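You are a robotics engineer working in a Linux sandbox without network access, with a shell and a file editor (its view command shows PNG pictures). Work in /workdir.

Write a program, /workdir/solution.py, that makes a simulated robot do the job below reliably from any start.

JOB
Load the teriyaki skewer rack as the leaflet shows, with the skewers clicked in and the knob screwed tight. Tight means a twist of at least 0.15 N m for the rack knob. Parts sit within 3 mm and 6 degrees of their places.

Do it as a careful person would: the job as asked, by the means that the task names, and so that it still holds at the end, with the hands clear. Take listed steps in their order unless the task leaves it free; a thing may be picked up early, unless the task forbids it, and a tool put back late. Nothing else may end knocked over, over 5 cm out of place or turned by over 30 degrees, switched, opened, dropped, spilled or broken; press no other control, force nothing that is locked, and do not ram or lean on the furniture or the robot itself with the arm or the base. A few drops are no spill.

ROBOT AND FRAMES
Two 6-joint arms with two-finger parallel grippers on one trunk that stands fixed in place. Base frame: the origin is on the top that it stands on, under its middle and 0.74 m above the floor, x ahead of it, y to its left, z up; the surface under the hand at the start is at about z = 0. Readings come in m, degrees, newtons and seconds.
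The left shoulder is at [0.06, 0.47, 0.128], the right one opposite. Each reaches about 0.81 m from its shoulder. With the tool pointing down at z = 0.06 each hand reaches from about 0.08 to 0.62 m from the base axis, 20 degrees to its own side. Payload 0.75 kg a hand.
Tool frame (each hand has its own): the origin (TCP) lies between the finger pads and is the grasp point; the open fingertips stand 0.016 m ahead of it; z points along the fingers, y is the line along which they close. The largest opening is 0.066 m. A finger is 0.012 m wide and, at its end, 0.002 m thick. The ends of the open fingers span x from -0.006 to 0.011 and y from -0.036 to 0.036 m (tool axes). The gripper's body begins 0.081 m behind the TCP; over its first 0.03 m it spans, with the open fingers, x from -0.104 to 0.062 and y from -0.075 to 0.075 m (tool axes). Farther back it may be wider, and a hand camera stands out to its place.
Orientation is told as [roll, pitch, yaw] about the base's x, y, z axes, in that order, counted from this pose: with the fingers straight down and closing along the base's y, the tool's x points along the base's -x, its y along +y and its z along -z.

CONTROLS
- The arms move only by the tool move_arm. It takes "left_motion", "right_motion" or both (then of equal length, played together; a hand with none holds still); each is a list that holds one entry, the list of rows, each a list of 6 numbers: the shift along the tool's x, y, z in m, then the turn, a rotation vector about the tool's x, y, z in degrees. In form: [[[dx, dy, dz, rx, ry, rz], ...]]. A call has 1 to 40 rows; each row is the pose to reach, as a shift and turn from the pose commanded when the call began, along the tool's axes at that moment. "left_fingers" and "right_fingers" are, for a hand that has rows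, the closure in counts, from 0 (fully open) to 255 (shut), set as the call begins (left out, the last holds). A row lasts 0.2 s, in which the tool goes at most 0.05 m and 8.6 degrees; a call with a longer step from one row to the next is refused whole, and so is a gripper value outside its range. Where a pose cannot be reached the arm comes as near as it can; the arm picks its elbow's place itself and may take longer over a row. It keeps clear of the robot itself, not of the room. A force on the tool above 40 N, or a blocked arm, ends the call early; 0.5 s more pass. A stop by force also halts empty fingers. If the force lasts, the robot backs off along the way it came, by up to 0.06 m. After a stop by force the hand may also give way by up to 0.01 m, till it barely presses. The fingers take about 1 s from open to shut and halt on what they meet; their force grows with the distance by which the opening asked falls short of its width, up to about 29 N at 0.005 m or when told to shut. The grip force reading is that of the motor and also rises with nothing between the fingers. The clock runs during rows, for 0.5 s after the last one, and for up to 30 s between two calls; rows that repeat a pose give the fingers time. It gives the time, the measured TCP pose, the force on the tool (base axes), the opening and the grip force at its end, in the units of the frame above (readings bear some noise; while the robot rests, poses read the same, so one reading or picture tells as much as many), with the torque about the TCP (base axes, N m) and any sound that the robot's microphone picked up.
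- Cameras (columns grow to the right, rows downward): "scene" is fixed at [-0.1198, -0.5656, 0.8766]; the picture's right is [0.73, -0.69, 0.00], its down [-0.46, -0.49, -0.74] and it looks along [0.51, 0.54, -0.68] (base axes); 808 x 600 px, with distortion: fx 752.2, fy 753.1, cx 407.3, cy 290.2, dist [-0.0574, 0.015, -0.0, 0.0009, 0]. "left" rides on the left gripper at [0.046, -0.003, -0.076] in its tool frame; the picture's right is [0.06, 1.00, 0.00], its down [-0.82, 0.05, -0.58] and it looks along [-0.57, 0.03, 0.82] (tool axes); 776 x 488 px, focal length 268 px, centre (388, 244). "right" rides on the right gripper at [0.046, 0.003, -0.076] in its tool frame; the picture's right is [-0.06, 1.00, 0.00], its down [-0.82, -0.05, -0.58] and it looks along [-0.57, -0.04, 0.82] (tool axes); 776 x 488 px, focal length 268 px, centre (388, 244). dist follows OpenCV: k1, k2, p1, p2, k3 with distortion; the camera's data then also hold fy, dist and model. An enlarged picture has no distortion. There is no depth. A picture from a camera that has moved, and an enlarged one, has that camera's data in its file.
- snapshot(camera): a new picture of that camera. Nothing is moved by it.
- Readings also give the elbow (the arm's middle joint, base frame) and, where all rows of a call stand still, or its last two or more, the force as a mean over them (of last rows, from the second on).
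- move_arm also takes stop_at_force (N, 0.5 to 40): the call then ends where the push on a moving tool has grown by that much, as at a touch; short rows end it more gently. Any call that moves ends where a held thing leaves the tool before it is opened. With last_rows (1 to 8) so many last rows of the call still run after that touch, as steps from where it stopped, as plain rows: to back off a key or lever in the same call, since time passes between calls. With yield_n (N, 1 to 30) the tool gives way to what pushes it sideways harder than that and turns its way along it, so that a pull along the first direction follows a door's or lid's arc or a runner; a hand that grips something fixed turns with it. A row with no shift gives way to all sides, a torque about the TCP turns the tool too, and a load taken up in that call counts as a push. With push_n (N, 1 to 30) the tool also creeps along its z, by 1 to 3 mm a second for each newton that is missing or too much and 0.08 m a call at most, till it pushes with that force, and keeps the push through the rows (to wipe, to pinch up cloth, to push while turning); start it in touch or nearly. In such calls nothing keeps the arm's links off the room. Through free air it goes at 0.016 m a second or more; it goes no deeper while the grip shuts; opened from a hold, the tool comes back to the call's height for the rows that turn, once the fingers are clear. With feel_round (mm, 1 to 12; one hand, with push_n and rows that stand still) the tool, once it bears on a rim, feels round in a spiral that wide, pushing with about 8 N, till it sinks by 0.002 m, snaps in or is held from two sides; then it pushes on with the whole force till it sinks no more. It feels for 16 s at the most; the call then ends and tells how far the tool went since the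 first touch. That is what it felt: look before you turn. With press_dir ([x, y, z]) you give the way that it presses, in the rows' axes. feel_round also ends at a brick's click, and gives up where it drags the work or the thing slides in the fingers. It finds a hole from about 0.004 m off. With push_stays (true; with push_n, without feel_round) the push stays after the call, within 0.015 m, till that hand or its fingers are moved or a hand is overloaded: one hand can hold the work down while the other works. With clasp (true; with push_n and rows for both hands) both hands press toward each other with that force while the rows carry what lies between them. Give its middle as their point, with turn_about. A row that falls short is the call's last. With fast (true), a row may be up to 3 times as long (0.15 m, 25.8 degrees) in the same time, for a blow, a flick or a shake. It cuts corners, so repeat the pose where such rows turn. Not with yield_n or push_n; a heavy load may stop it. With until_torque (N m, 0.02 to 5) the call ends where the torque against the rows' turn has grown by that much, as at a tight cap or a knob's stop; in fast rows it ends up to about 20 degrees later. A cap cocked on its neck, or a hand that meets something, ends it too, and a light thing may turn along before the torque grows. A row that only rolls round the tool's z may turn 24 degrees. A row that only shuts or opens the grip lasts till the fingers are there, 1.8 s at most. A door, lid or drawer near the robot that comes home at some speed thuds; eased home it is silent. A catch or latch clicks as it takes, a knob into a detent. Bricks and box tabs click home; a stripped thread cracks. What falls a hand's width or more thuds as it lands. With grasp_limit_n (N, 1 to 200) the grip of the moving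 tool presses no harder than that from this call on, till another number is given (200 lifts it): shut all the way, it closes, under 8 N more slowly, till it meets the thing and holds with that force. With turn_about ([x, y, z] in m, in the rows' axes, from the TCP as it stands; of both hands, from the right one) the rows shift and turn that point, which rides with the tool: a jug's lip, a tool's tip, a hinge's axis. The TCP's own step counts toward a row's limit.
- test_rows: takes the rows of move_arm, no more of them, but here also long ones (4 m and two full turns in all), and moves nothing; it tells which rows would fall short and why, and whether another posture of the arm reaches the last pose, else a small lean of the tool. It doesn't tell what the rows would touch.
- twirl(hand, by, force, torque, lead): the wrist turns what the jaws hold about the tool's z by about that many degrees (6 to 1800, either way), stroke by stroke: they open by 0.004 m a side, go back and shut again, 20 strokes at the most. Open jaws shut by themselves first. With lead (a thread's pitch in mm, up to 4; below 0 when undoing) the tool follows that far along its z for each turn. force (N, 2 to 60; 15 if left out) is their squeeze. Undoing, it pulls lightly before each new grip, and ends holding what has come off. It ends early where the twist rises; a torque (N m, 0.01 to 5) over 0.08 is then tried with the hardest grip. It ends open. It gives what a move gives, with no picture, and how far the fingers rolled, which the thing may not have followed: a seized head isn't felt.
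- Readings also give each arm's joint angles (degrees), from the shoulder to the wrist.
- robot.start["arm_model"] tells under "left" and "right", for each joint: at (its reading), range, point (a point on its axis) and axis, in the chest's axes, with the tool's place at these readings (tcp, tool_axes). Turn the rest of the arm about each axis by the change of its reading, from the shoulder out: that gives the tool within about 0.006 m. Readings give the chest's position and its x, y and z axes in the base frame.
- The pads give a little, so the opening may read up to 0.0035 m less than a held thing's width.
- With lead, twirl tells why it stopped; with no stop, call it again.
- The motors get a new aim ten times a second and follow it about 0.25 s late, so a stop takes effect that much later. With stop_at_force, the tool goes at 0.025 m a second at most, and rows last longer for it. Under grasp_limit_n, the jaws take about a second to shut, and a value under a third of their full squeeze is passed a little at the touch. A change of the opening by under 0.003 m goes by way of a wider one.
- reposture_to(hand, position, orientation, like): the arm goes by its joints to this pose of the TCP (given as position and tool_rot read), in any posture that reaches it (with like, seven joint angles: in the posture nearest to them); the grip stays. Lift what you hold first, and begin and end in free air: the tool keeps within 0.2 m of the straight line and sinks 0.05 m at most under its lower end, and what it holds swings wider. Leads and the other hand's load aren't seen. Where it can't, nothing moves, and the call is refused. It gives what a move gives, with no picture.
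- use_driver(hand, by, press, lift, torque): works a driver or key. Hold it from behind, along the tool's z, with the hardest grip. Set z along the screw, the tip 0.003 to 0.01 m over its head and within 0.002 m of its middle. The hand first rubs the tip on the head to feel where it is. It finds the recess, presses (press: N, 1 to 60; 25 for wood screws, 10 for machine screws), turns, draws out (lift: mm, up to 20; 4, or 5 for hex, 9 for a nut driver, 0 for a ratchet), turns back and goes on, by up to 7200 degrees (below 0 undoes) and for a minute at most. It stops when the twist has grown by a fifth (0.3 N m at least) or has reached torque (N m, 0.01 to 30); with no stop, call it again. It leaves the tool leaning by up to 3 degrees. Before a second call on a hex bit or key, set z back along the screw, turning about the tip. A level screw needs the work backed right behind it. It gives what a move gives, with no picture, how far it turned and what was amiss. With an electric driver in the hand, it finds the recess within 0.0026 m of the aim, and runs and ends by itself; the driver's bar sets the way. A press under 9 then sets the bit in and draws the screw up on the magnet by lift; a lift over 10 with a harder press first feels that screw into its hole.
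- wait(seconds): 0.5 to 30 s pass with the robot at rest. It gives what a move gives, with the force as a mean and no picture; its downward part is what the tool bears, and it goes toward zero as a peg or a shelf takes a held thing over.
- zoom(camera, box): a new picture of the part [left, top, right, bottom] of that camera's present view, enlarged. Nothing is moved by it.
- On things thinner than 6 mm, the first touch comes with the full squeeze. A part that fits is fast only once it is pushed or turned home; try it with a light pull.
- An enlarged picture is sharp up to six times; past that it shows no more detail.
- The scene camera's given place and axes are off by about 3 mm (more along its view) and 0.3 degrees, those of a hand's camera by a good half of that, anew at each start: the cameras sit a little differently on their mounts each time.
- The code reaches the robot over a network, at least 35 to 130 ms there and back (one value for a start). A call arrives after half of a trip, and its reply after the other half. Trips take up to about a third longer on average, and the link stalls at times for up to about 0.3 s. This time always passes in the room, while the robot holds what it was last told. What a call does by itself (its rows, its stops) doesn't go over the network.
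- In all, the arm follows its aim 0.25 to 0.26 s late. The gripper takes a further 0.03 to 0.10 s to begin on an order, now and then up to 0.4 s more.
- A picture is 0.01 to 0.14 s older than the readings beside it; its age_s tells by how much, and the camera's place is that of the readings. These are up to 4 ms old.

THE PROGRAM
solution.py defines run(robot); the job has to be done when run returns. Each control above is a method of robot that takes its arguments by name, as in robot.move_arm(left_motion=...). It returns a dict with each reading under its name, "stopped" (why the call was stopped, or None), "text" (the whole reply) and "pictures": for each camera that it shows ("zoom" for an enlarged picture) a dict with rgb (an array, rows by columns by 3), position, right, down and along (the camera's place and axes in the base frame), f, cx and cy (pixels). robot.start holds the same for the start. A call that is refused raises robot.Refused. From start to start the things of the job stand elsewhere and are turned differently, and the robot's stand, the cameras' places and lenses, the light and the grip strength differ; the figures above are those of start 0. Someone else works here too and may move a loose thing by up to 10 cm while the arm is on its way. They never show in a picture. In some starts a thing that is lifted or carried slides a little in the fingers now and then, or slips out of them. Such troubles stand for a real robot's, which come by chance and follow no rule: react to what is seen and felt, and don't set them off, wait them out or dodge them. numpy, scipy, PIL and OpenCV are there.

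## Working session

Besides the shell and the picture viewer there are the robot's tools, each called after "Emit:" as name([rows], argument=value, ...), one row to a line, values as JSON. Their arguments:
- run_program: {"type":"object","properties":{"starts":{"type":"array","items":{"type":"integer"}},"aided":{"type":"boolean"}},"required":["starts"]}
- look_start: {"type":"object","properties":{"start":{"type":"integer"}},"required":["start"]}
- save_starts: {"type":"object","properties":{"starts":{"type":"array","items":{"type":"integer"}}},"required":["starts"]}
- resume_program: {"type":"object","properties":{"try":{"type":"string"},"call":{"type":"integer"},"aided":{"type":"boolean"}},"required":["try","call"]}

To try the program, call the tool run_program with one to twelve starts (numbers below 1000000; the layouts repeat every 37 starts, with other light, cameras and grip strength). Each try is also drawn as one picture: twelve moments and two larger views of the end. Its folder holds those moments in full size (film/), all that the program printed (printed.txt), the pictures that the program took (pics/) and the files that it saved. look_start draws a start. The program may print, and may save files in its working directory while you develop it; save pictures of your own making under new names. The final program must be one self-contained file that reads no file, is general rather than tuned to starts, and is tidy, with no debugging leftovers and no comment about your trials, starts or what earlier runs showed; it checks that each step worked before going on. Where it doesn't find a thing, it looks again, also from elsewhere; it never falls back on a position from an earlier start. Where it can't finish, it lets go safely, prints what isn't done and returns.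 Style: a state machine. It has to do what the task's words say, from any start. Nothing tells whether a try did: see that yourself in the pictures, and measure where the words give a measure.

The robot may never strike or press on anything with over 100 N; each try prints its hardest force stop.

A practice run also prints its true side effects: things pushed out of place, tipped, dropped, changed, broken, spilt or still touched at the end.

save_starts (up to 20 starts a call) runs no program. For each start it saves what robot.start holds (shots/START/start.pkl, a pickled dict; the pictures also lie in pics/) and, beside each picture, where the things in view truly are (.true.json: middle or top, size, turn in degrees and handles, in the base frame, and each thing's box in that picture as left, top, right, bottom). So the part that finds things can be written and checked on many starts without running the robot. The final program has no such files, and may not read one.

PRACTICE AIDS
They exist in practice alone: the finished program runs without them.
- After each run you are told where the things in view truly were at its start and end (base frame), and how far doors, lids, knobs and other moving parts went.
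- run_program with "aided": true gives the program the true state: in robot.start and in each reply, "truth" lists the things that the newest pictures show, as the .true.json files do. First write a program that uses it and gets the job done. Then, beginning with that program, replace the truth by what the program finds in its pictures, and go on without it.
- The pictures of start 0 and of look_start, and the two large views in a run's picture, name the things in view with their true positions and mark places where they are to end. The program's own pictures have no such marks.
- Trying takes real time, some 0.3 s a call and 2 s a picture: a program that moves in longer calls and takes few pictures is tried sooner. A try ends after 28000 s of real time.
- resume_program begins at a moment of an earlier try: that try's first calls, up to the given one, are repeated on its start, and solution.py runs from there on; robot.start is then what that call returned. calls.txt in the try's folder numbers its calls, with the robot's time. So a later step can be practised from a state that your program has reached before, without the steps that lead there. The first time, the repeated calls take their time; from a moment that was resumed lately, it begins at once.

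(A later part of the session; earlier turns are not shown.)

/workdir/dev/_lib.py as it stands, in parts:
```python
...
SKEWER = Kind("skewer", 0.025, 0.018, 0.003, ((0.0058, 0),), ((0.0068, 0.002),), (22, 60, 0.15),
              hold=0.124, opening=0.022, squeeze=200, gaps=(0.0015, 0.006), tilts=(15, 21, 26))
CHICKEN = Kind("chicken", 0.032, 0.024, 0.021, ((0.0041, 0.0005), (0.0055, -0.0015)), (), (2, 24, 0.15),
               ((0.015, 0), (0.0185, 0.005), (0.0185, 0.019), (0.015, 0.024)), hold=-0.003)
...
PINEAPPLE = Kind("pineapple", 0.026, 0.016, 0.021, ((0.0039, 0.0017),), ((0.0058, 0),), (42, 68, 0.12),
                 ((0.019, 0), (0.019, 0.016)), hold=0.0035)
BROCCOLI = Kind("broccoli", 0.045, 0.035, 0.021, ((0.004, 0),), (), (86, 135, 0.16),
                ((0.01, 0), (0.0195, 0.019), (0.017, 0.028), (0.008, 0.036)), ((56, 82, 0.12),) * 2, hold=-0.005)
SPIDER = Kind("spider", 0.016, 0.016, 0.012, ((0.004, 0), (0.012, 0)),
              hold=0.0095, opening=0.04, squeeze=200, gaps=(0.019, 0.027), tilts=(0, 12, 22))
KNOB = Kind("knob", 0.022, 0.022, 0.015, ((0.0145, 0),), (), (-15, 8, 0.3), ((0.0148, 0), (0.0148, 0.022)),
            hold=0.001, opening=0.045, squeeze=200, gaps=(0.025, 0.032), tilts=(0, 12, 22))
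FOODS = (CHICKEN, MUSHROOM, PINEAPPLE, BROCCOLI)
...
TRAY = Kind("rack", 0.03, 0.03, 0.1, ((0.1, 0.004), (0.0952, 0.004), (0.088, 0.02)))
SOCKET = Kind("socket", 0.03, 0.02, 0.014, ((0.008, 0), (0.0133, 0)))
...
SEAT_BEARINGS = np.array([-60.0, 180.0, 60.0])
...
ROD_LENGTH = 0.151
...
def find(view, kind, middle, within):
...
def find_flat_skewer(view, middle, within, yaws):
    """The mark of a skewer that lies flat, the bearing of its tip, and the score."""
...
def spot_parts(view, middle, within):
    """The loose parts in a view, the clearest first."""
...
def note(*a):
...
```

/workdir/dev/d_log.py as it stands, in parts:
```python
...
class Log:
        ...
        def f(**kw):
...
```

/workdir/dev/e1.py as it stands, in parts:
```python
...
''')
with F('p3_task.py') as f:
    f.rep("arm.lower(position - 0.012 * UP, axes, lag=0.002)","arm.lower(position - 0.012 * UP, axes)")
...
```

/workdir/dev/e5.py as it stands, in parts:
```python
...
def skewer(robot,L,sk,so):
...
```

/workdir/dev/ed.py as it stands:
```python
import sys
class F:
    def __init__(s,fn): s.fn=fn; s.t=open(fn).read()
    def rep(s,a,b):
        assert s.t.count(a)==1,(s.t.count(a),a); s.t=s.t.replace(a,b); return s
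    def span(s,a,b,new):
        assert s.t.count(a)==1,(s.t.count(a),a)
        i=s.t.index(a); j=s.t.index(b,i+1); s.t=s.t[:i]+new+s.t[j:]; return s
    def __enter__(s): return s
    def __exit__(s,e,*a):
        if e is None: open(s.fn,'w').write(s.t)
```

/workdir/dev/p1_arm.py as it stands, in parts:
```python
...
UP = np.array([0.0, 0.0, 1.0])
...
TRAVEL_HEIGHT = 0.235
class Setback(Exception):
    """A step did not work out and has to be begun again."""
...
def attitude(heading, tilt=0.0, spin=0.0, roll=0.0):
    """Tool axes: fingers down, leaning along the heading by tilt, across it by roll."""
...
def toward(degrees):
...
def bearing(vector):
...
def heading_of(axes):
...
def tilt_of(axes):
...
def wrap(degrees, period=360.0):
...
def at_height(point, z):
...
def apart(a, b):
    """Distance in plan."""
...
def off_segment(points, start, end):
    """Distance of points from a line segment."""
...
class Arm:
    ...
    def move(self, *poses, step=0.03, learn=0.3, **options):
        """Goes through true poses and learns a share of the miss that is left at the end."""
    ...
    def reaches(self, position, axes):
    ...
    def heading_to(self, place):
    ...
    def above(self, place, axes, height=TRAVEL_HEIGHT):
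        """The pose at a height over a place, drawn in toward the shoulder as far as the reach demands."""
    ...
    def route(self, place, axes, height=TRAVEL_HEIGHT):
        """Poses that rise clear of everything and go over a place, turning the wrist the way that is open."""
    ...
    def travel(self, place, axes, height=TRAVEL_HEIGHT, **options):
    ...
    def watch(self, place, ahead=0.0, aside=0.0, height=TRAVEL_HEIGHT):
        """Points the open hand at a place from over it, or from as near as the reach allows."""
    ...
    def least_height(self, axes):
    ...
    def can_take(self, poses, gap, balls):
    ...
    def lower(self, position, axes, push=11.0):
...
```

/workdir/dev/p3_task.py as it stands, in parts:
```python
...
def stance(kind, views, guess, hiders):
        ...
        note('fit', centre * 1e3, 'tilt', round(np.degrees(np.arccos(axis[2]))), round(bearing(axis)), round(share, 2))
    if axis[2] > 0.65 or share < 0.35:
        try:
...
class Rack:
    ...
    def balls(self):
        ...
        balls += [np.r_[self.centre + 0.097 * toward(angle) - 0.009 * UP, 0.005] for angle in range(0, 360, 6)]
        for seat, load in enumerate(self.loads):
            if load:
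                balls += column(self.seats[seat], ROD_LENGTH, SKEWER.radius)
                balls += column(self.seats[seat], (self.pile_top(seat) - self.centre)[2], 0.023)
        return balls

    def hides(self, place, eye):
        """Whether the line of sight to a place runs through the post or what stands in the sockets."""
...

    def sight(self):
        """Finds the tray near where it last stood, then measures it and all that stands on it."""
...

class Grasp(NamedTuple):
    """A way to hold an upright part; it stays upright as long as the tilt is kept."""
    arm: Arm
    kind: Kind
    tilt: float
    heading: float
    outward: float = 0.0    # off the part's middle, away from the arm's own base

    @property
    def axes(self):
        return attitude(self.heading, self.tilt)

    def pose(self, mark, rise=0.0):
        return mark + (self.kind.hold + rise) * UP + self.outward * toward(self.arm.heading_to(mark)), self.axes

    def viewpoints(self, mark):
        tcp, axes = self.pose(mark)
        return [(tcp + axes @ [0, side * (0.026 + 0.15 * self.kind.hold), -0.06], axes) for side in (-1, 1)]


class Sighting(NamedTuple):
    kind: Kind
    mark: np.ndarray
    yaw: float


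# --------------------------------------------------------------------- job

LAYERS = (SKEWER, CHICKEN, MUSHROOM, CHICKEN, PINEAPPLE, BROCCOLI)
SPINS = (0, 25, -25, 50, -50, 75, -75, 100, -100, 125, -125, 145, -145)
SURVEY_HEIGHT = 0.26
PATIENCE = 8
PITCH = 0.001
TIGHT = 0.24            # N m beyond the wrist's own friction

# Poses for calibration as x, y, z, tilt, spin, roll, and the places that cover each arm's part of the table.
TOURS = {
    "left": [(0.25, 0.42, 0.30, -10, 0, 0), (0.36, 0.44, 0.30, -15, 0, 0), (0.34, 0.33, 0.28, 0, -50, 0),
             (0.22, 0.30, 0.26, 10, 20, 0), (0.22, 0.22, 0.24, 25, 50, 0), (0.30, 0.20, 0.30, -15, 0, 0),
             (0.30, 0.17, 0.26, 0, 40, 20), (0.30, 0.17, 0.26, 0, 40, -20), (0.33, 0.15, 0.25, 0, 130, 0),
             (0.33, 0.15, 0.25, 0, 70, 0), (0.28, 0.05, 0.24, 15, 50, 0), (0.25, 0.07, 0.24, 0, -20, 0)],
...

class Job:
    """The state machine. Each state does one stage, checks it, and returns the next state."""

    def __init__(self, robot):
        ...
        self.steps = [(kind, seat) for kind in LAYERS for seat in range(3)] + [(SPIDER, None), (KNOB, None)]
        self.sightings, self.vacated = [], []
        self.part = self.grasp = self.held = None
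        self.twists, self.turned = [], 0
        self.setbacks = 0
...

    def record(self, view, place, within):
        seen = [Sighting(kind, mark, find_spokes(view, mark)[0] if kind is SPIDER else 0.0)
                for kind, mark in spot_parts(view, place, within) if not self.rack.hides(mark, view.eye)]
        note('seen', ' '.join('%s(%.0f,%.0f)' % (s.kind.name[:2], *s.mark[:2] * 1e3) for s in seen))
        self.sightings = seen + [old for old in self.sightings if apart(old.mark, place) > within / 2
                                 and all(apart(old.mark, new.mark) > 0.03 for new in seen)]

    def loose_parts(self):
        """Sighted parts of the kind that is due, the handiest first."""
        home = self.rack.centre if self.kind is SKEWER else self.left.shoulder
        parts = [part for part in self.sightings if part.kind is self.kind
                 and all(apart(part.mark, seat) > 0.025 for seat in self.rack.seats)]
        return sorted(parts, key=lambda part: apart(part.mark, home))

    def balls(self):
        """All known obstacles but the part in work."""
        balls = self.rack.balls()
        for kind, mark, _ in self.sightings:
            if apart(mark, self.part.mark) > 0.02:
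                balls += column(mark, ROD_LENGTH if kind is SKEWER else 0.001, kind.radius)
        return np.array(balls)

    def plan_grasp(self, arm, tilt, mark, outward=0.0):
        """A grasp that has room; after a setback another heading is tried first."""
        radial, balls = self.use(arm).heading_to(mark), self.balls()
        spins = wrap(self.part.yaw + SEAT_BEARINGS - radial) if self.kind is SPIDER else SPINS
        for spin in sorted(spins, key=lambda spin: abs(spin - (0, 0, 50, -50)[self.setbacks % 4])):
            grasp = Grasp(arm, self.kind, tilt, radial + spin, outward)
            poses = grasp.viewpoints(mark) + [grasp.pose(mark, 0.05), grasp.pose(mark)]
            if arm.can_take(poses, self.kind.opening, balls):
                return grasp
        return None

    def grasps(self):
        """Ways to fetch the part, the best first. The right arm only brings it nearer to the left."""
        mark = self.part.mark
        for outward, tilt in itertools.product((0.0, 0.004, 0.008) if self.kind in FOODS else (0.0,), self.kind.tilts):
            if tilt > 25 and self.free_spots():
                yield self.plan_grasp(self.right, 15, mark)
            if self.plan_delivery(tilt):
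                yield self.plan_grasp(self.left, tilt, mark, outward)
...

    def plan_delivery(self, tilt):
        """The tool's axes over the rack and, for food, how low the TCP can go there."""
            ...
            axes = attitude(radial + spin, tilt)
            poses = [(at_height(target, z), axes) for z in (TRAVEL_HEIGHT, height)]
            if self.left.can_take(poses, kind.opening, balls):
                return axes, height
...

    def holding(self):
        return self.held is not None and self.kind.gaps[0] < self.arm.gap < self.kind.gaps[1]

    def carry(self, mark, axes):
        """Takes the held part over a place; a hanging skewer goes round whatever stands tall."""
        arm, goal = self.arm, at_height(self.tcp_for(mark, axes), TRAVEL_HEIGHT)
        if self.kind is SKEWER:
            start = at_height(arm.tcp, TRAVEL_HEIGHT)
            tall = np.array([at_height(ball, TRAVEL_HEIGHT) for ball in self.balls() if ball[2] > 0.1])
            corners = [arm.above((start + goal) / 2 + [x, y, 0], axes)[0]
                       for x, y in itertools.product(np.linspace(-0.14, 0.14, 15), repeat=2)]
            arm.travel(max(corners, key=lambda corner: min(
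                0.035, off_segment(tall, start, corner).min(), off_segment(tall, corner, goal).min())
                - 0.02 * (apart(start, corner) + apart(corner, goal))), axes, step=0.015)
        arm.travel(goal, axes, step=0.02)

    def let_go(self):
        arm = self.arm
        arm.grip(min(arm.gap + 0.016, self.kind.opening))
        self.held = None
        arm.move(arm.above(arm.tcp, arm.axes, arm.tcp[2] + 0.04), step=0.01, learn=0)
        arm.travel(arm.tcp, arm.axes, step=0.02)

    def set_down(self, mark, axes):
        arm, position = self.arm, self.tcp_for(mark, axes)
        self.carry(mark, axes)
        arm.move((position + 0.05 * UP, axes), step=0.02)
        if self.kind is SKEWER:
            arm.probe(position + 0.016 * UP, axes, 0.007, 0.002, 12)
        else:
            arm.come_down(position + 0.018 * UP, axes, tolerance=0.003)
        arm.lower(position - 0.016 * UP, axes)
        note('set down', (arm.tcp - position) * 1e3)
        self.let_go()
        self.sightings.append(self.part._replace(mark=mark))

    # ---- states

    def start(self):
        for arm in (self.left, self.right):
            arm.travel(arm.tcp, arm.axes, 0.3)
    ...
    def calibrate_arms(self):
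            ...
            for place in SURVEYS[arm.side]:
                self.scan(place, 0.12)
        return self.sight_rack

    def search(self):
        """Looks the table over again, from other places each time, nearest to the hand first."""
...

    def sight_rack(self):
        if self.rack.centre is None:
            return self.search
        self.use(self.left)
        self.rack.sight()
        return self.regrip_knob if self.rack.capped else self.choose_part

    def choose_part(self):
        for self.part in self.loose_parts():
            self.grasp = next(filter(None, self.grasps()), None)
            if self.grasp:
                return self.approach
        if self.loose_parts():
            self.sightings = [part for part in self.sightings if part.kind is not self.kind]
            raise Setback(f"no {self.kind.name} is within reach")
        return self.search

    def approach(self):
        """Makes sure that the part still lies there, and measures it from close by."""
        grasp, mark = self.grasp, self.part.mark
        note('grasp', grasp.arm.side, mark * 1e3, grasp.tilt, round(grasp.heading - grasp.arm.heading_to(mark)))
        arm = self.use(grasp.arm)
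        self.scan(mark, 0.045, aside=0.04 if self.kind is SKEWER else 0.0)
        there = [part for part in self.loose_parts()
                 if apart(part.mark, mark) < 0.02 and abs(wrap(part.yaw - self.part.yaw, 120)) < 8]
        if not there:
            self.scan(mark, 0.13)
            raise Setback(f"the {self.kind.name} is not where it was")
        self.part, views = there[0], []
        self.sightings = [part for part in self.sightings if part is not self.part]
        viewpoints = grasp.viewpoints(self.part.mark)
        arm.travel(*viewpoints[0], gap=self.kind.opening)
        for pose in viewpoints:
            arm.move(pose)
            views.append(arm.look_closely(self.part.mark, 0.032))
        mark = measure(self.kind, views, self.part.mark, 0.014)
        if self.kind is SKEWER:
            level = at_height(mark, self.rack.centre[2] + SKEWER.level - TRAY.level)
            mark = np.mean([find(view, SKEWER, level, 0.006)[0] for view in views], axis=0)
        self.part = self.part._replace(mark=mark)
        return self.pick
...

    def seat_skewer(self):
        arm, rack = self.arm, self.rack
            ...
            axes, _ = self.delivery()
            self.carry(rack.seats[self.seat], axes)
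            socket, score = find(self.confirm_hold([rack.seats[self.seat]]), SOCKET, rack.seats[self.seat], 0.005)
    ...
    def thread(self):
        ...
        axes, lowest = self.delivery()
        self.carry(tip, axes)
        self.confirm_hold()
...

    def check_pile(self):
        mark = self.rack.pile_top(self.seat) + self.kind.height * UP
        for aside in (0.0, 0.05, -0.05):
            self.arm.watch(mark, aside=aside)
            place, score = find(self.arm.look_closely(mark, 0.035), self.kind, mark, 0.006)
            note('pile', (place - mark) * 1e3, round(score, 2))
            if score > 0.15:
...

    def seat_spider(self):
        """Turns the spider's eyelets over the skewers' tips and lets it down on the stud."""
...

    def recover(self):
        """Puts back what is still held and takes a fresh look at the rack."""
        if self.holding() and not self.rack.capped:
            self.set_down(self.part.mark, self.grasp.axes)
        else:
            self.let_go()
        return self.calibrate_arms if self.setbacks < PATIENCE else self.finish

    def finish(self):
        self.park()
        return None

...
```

```bash
cd /workdir/dev && python - <<'E'
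from ed import F
with F('p3_task.py') as f:
    f.rep('if axis[2] > 0.65 or share < 0.35:','if axis[2] > (0.68 if kind is BROCCOLI else 0.5) or share < 0.35:')
    f.rep('''        for seat, load in enumerate(self.loads):
            if load:
                balls += column(self.seats[seat], ROD_LENGTH, SKEWER.radius)
''','''        for seat, load in enumerate(self.loads):
            balls += column(self.seats[seat], 0.004, SOCKET.radius)
            if load:
                balls += column(self.seats[seat], ROD_LENGTH, SKEWER.radius)
''')
    f.span('''    def hides(''','''    def sight(''','''    def hiders(self):
        """The balls of the post and of what stands in the sockets."""
        return np.array([ball for ball in self.balls() if ball[2] > self.centre[2] - 0.005])

    def hides(self, place, eye):
        if self.centre is None or self.seats is None:
            return False
        balls = self.hiders()
        return (off_segment(balls[:, :3], eye, place) < balls[:, 3] + 0.002).any()

''')
    f.span('class Grasp(','# --------------------------------------------------------------------- job','''class Grasp(NamedTuple):
    """A way to hold a part."""
    heading: float
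    tilt: float
    hold: float
    lean: float = 0.0       # the change of tilt that sets the part upright

    @property
    def axes(self):
        return attitude(self.heading, self.tilt)

    def pose(self, mark, rise=0.0):
        return mark + (self.hold + rise) * UP, self.axes

    def viewpoints(self, mark):
        tcp, axes = self.pose(mark)
        return [(tcp + axes @ [0, side * (0.026 + 0.15 * self.hold), -0.06], axes) for side in (-1, 1)]


def rescue_grasps(part, axis, radial):
    """Grasps for a part as it lies, each with its TCP; those that can set it upright come first."""
    kind, options = part.kind, []
    headings = np.arange(0, 360, 15) + (radial if axis[2] > 0.99 else bearing(axis))
    holds, widest = [kind.hold], (-52, 68)
    if kind is SPIDER:
        headings = part.yaw + SEAT_BEARINGS
    if kind is SKEWER:
        headings, holds, widest = headings[::12], [kind.hold, 0.1, 0.075, 0.05], (-90, 100)
    tops = [axis, -axis] if kind in (CHICKEN, PINEAPPLE) else [axis]
    for top, heading, tilt, hold in itertools.product(tops, headings, range(-40, 51, 10), holds):
        lean = np.degrees(np.arctan2(top @ toward(heading), top[2]))
        grasp = Grasp(heading, tilt, hold, np.clip(tilt + lean, *widest) - tilt)
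        left = np.degrees(np.arccos(min(attitude(heading, tilt + grasp.lean)[2] @ grasp.axes.T @ top, 1)))
        if kind is SKEWER:
            position = part.mark + hold * axis - 0.009 * grasp.axes[:, 2]
        else:
            position = part.mark - kind.height / 2 * axis + 0.004 * UP - 0.006 * grasp.axes[:, 2]
            position[2] = max(position[2], part.mark[2] + kind.hold if axis[2] > 0.9 else 0.0)
        strain = ((tilt - 10) ** 2 + (tilt + grasp.lean - 10) ** 2) / 500 + abs(wrap(heading - radial)) / 30
        if left < 3 or kind is not SKEWER:
            options.append((left + strain - 60 * hold, grasp, position))
    return [option[1:] for option in sorted(options, key=lambda option: option[0])]


''')
    f.rep('PATIENCE = 8','PATIENCE = 12')
    f.rep('''

class Job:''','''

# The leaflet's easel leans back behind the rack, and other people's things lie at both ends of the table.
SURROUNDINGS = [np.r_[0.485 + 87.5, 0.15, -48.4, np.hypot(87.5, 48.4)]] + [
    np.r_[x, y, 0.02, 0.05] for x in np.arange(0.2, 0.55, 0.04) for y in (-0.33, 0.63)]


class Job:''')
    f.rep('''        self.sightings, self.vacated = [], []
        self.part = self.grasp = self.held = None
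''','''        self.sightings, self.laid_out = [], []
        self.part = self.grasp = self.held = self.troubled = None
''')
    f.span('''    def record(''','''    def plan_delivery''','''    def record(self, view, place, within):
        seen = [part for part in spot_parts(view, place, within) if self.is_loose(part, view)]
        if self.kind is SKEWER and self.setbacks:
            mark, yaw, score = find_flat_skewer(view, place, within, np.arange(0, 360, 2))
            seen += [Sighting(SKEWER, mark, yaw, fallen=True)] if score > 0.22 else []
        note('seen', ' '.join('%s%s(%.0f,%.0f)' % (s.kind.name[:2], '*' * s.fallen, *s.mark[:2] * 1e3) for s in seen))
        self.sightings = seen + [old for old in self.sightings if apart(old.mark, place) > within / 2 and all(
            apart(old.mark, new.mark) > 0.03 or (old.kind is SKEWER and old.fallen != new.fallen) for new in seen)]

    def is_loose(self, part, view):
        """Tells loose parts from what is on the rack, holes in the skewers' block, and colours farther off."""
        holes = [] if part.kind is SKEWER else [other.mark for other in self.laid_out if other.kind is SKEWER]
        return (not self.rack.hides(part.mark, view.eye) and all(apart(part.mark, hole) > 0.015 for hole in holes)
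                and (not part.fallen or (0.04 < part.mark[0] < 0.5 and -0.28 < part.mark[1] < 0.55)))

    def astray(self, part):
        return part.fallen or all(apart(part.mark, other.mark) > 0.03
                                  for other in self.laid_out if other.kind is part.kind)

    def needed(self):
        return sum(kind is self.kind for kind, _ in self.steps)

    def loose_parts(self):
        """Sighted parts of the kind that is due. One that has gone astray comes first, else the handiest."""
        taken = [seat for seat, load in zip(self.rack.seats, self.rack.loads) if load]
        parts = [part for part in self.sightings
                 if part.kind is self.kind and (part.fallen or all(apart(part.mark, seat) > 0.02 for seat in taken))]
        missing = sum(not self.astray(part) for part in parts) < self.needed() and self.setbacks < PATIENCE / 2
        home = self.rack.centre if self.kind is SKEWER else self.left.shoulder
        return sorted(parts, key=lambda part: (self.astray(part) != missing, apart(part.mark, home)))

    def take_on(self, part):
        """Makes a part the one in work; it counts as unseen until it is set down or sighted again."""
        self.part, self.sightings = part, [other for other in self.sightings if other is not part]

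    def arm_for(self, place):
        """The left arm, but the right one beyond its reach; in between they take turns."""
        return self.left if apart(place, self.left.shoulder) < (0.5, 0.56)[self.setbacks % 2] else self.right

    def balls(self, *more):
        """All known obstacles but the part in work."""
        balls = self.rack.balls() + list(more)
        for kind, mark, _, fallen in self.sightings:
            if apart(mark, self.part.mark) > 0.02 or fallen != self.part.fallen:
                balls += column(mark, ROD_LENGTH if kind is SKEWER and not fallen else 0.001, kind.radius)
        return np.array(balls)

    def plan_grasp(self):
        """A grasp with which the left arm can take the part to the rack; setbacks vary the heading."""
        arm, kind, mark, balls = self.left, self.kind, self.part.mark, self.balls()
        radial = arm.heading_to(mark)
        spins = wrap(self.part.yaw + SEAT_BEARINGS - radial) if kind is SPIDER else SPINS
        for tilt in kind.tilts:
            if arm.reaches(*Grasp(radial, tilt, kind.hold).pose(mark, 0.05)) and self.plan_delivery(tilt):
                for spin in sorted(spins, key=lambda spin: abs(spin - (0, 0, 50, -50)[self.setbacks % 4])):
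                    grasp = Grasp(radial + spin, tilt, kind.hold)
                    poses = grasp.viewpoints(mark) + [grasp.pose(mark, 0.05), grasp.pose(mark)]
                    if arm.can_take(arm.route(*poses[0]) + poses, kind.opening, balls):
                        return grasp
        return None

    def free_spots(self):
        """Level places handy to the left arm: where food has lain, or on the bare table."""
        food = [part.mark - part.kind.height * UP for part in self.laid_out if part.kind in FOODS]
        bare = [np.r_[x, y, 0] for x in np.arange(0.15, 0.3, 0.025) for y in np.arange(-0.02, 0.3, 0.025)]
        spots = [spot for spot in bare if all(apart(spot, other) > 0.07 for other in food if other[2] > 0.004)]
        if self.kind is SPIDER:
            spots = [at_height(part.mark, 0) for part in self.laid_out if part.kind is SPIDER]
        spots = [spot for spot in spots + food * (self.kind in FOODS)
                 if 0.24 < apart(spot, self.left.shoulder) < 0.585 and apart(spot, self.arm.shoulder) < 0.6
                 and apart(spot, self.rack.centre) > TRAY.radius + 0.04
                 and all(apart(spot, part.mark) > 0.055 for part in self.sightings)]
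        return sorted(spots, key=lambda spot: 2 * max(apart(spot, self.left.shoulder), 0.42)
                      + apart(spot, self.arm.tcp) - 20 * spot[2] * (self.arm is self.right))

''')
    f.rep('''            poses = [(at_height(target, z), axes) for z in (TRAVEL_HEIGHT, height)]
''','''            poses = self.left.route(target, axes) + [(at_height(target, z), axes) for z in (TRAVEL_HEIGHT, height)]
''')
    f.span('''    def holding(''','''    # ---- states''','''    def holding(self):
        return self.held is not None and self.kind.gaps[0] < self.arm.gap < self.kind.gaps[1]

    def close_on_part(self):
        arm = self.arm
        arm.grip(0, grasp_limit_n=self.kind.squeeze)
        self.held = (self.part.mark - arm.tcp) @ arm.axes * [1, 0, 1]

    def carry(self, place, axes):
        """Takes the hand over a place; a hanging skewer goes round whatever stands tall."""
        arm, goal = self.arm, at_height(place, TRAVEL_HEIGHT)
        if self.kind is SKEWER:
            start = at_height(arm.tcp, TRAVEL_HEIGHT)
            tall = np.array([at_height(ball, TRAVEL_HEIGHT) for ball in self.balls() if ball[2] > 0.1])
            corners = [arm.above((start + goal) / 2 + [x, y, 0], axes)[0]
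                       for x, y in itertools.product(np.linspace(-0.14, 0.14, 15), repeat=2)]
            arm.travel(max(corners, key=lambda corner: min(
                0.035, off_segment(tall, start, corner).min(), off_segment(tall, corner, goal).min())
                - 0.02 * (apart(start, corner) + apart(corner, goal))), axes, step=0.015)
        arm.travel(goal, axes, step=0.02)

    def let_go(self):
        arm = self.arm
        arm.grip(arm.gap + 0.016)
        self.held = None
        arm.move(arm.above(arm.tcp, arm.axes, min(arm.tcp[2] + 0.04, SURVEY_HEIGHT)), step=0.01, learn=0)
        arm.travel(arm.tcp, attitude(heading_of(arm.axes), np.clip(tilt_of(arm.axes), 0, 30)), step=0.02)

    def on_pile(self):
        """Whether the piece that is due shows on its skewer."""
        mark = self.rack.pile_top(self.seat) + self.kind.height * UP
        for aside in (0.0, 0.05, -0.05):
            self.use(self.left).watch(mark, aside=aside)
            place, score = find(self.arm.look_closely(mark, 0.035), self.kind, mark, 0.006)
            note('pile', (place - mark) * 1e3, round(score, 2))
            if score > 0.2:
                return True
        return False

''')
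    f.rep('''                self.scan(place, 0.12)
        return self.sight_rack
''','''                self.scan(place, 0.12)
            self.laid_out = [part for part in self.sightings if not part.fallen]
        return self.sight_rack
''')
    f.span('''    def search(''','''    def seat_skewer''','''    def sight_rack(self):
        if self.rack.centre is None:
            return self.search
        self.use(self.left)
        self.rack.sight()
        if self.rack.capped:
            return self.regrip_knob
        if len(self.loose_parts()) >= self.needed():
            return self.choose_part
        return self.next_step() if self.kind in FOODS and self.on_pile() else self.search

    def search(self):
        """Looks for the rack or for missing parts, first where the trouble was, from other places each time."""
        rack, origin = self.rack, self.arm.tcp if self.troubled is None else self.troubled
        places = [(arm, np.array(place)) for arm in (self.left, self.right) for place in SURVEYS[arm.side]]
        if rack.centre is not None:
            places += [(self.arm_for(origin), origin[:2])]
            places += [(self.left, (rack.centre + 1.2 * (rack.centre - seat))[:2]) for seat in rack.seats]
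        places.sort(key=lambda entry: (entry[0] is not self.arm_for(origin), apart(entry[1], origin)))
        for arm, place in places:
            rack_lost = rack.centre is None
            self.use(arm)
            self.scan(place + 0.03 * min(self.setbacks // 2, 2) * toward(137 * self.setbacks)[:2], 0.12)
            if rack_lost and rack.centre is not None:
                return self.sight_rack
            if not rack_lost and len(self.loose_parts()) >= self.needed():
                break
        if rack.centre is None or not self.loose_parts():
            raise Setback(f"no {'rack' if rack.centre is None else self.kind.name} is to be seen")
        return self.choose_part

    def choose_part(self):
        if not self.loose_parts():
            return self.search
        part = self.part = self.loose_parts()[0]
        self.grasp = None if part.fallen or (self.astray(part) and self.kind is not SKEWER) else self.plan_grasp()
        return self.approach if self.grasp else self.inspect

    def approach(self):
        """Makes sure that the part still stands there, and measures it from close by."""
        arm, grasp, expected = self.use(self.left), self.grasp, self.part
        note('grasp', arm.side, expected.mark * 1e3, grasp.tilt, round(grasp.heading - arm.heading_to(expected.mark)))
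        self.take_on(expected)
        self.scan(expected.mark, 0.045, aside=0.04 if self.kind is SKEWER else 0.0)
        there = [part for part in self.loose_parts() if apart(part.mark, expected.mark) < 0.03 and not part.fallen]
        if not there:
            raise Setback(f"the {self.kind.name} is not where it was")
        if abs(wrap(there[0].yaw - expected.yaw, 120)) > 8:
            raise Setback(f"the {self.kind.name} has been turned")
        self.take_on(there[0])
        viewpoints, views = grasp.viewpoints(self.part.mark), []
        arm.travel(*viewpoints[0], gap=self.kind.opening)
        for pose in viewpoints:
            arm.move(pose)
            views.append(arm.look_closely(self.part.mark, 0.032))
        mark, axis = stance(self.kind, views, self.part.mark, [])
        if self.kind is SKEWER and not self.setbacks:
            level = at_height(mark, self.rack.centre[2] + SKEWER.level - TRAY.level)
            mark = np.mean([find(view, SKEWER, level, 0.006)[0] for view in views], axis=0)
        if axis[2] < 1:
            return self.inspect
        self.part = self.part._replace(mark=mark)
        return self.pick

    def pick(self):
        arm, grasp, mark = self.arm, self.grasp, self.part.mark
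        arm.move(grasp.pose(mark, 0.05), learn=0.5)
        arm.come_down(*grasp.pose(mark))
        note('at grasp', (arm.tcp - grasp.pose(mark)[0]) * 1e3, arm.force)
        self.close_on_part()
        if not self.holding():
            raise Setback(f"the fingers have missed the {self.kind.name}")
        if self.kind is SKEWER and apart(mark, self.rack.seats[self.seat]) < 0.006:
            arm.lower(arm.tcp - 0.02 * UP, grasp.axes, push=22)
            self.let_go()
            return self.check_skewer
        _, shift, score = self.look_at_held()
        if score > 0.25 and (self.kind in FOODS or np.linalg.norm(shift) < 0.004):
            self.held = self.held + shift
        arm.move((arm.tcp + 0.045 * UP, grasp.axes), step=0.006, learn=0)
        return {SKEWER: self.seat_skewer, SPIDER: self.seat_spider, KNOB: self.seat_knob}.get(self.kind, self.thread)

    def inspect(self):
        """Takes up a part that has fallen or lies out of the way, after a look from several sides."""
        part, arm, views = self.part, self.use(self.arm_for(self.part.mark)), []
        flat = self.kind is SKEWER and part.fallen
        self.take_on(part)
        middle = part.mark + flat * 0.06 * toward(part.yaw)
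        for angle in part.yaw - arm.heading_to(middle) + np.array([90, -90]) if flat else (90, -90, 180, 0):
            arm.watch(middle, *0.075 * toward(angle)[:2])
            views.append(arm.look_closely(middle, 0.1 if flat else 0.05))
        views.sort(key=lambda view: self.rack.hides(middle, view.eye))
        mark, axis = flat_stance(views, part) if flat else stance(self.kind, views, part.mark, self.rack.hiders())
        self.part, balls = part._replace(mark=mark), self.balls(*SURROUNDINGS)
        note('stance', arm.side, mark * 1e3, axis)
        for self.grasp, position in rescue_grasps(self.part, axis, arm.heading_to(mark)):
            axes = self.grasp.axes
            poses = arm.route(position, axes) + [(position + 0.05 * UP, axes), (position, axes)]
            if arm.can_take(poses, self.kind.opening, balls):
                note('rescue', np.array(self.grasp), 'spin', round(wrap(self.grasp.heading - arm.heading_to(mark))))
                arm.move(*poses[:-1], gap=self.kind.opening, step=0.02)
                arm.come_down(position + 0.008 * UP, axes, tolerance=0.002)
                arm.lower(position, axes)
                arm.look()  # note
                self.close_on_part()
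                note('gripped', (arm.tcp - position) * 1e3, arm.gap, np.degrees(arm.joints))
                if arm.gap < min(self.kind.gaps[0], 0.01):
                    raise Setback(f"the fingers have missed the {self.kind.name}")
                arm.move((arm.tcp + 0.05 * UP, axes), step=0.006, learn=0)
                return self.put_down
        raise Setback(f"there is no room to take the {self.kind.name}")

    def put_down(self):
        """Sets the held part on a free spot, as nearly upright as the wrist allows."""
        arm, grasp, balls = self.arm, self.grasp, self.balls(*SURROUNDINGS)
        self.setbacks += 1
        for share, spot, spin in itertools.product((1, 0.7, 0), self.free_spots(), SPINS):
            heading = arm.heading_to(spot) + spin
            carried, axes = attitude(heading, grasp.tilt), attitude(heading, grasp.tilt + share * grasp.lean)
            position = spot + max(0.024, grasp.hold + self.kind.height) * UP
            lowest = at_height(spot, max(position[2] - 0.016, arm.least_height(axes)))
            position[2] = max(position[2], lowest[2])
            poses = [arm.above(spot, axes), (position + 0.06 * UP, axes), (position, axes)]
            if arm.can_take(arm.route(spot, carried) + poses, arm.gap + 0.016, balls):
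                note('put', spot * 1e3, spin, share)
                self.carry(spot, carried)
                arm.move(*poses[:-1], step=0.02)
                arm.come_down(position + 0.018 * UP, axes, tolerance=0.003)
                arm.lower(lowest, axes)
                note('set down', (arm.tcp - position) * 1e3, np.degrees(arm.joints))
                self.let_go()
                self.laid_out.append(Sighting(self.kind, spot + self.kind.height * UP))
                self.use(self.left)
                self.scan(spot, 0.1, aside=0.04)
                self.troubled = spot
                return self.choose_part if len(self.loose_parts()) >= self.needed() else self.search
        self.carry(self.part.mark - grasp.axes @ self.held, grasp.axes)
        arm.lower(self.part.mark - grasp.axes @ self.held, grasp.axes)
        self.let_go()
        raise Setback(f"there is no free spot for the {self.kind.name}")

''')
    f.rep('self.carry(rack.seats[self.seat], axes)','self.carry(self.tcp_for(rack.seats[self.seat], axes), axes)')
    f.rep('self.carry(tip, axes)','self.carry(self.tcp_for(tip, axes), axes)')
    f.span('''    def check_pile''','''    def seat_spider''','''    def check_pile(self):
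        if not self.on_pile():
            raise Setback(f"the {self.kind.name} is not on its skewer")
        return self.next_step()

''')
    f.span('''    def recover''','''    def finish''','''    def recover(self):
        """Sets down what is still held; then the rack and the parts are sighted afresh."""
        self.troubled = self.arm.tcp
        if self.held is not None and not self.rack.capped:
            self.arm.grip(0)
            if self.arm.gap > min(self.kind.gaps[0], 0.01) and self.setbacks < PATIENCE + 2:
                self.put_down()
        self.let_go()
        return self.calibrate_arms if self.setbacks < PATIENCE else self.finish

''')
E
sed -n '/def put_down/,/def seat_skewer/p' p3_task.py | wc -l; sed -n '/^def run/,$p' p3_task.py
```

```text
30
def run(robot):
    job = Job(robot)
    state = job.start
    while state and job.setbacks < PATIENCE + 3:
        try:
            state = state()
        except (Setback, robot.Refused) as trouble:
            print(f"{state.__name__}: {trouble}")
            job.setbacks += 1
            state = job.recover
    if job.steps:
        print("Not done:", ", ".join(kind.name for kind, _ in job.steps))
```

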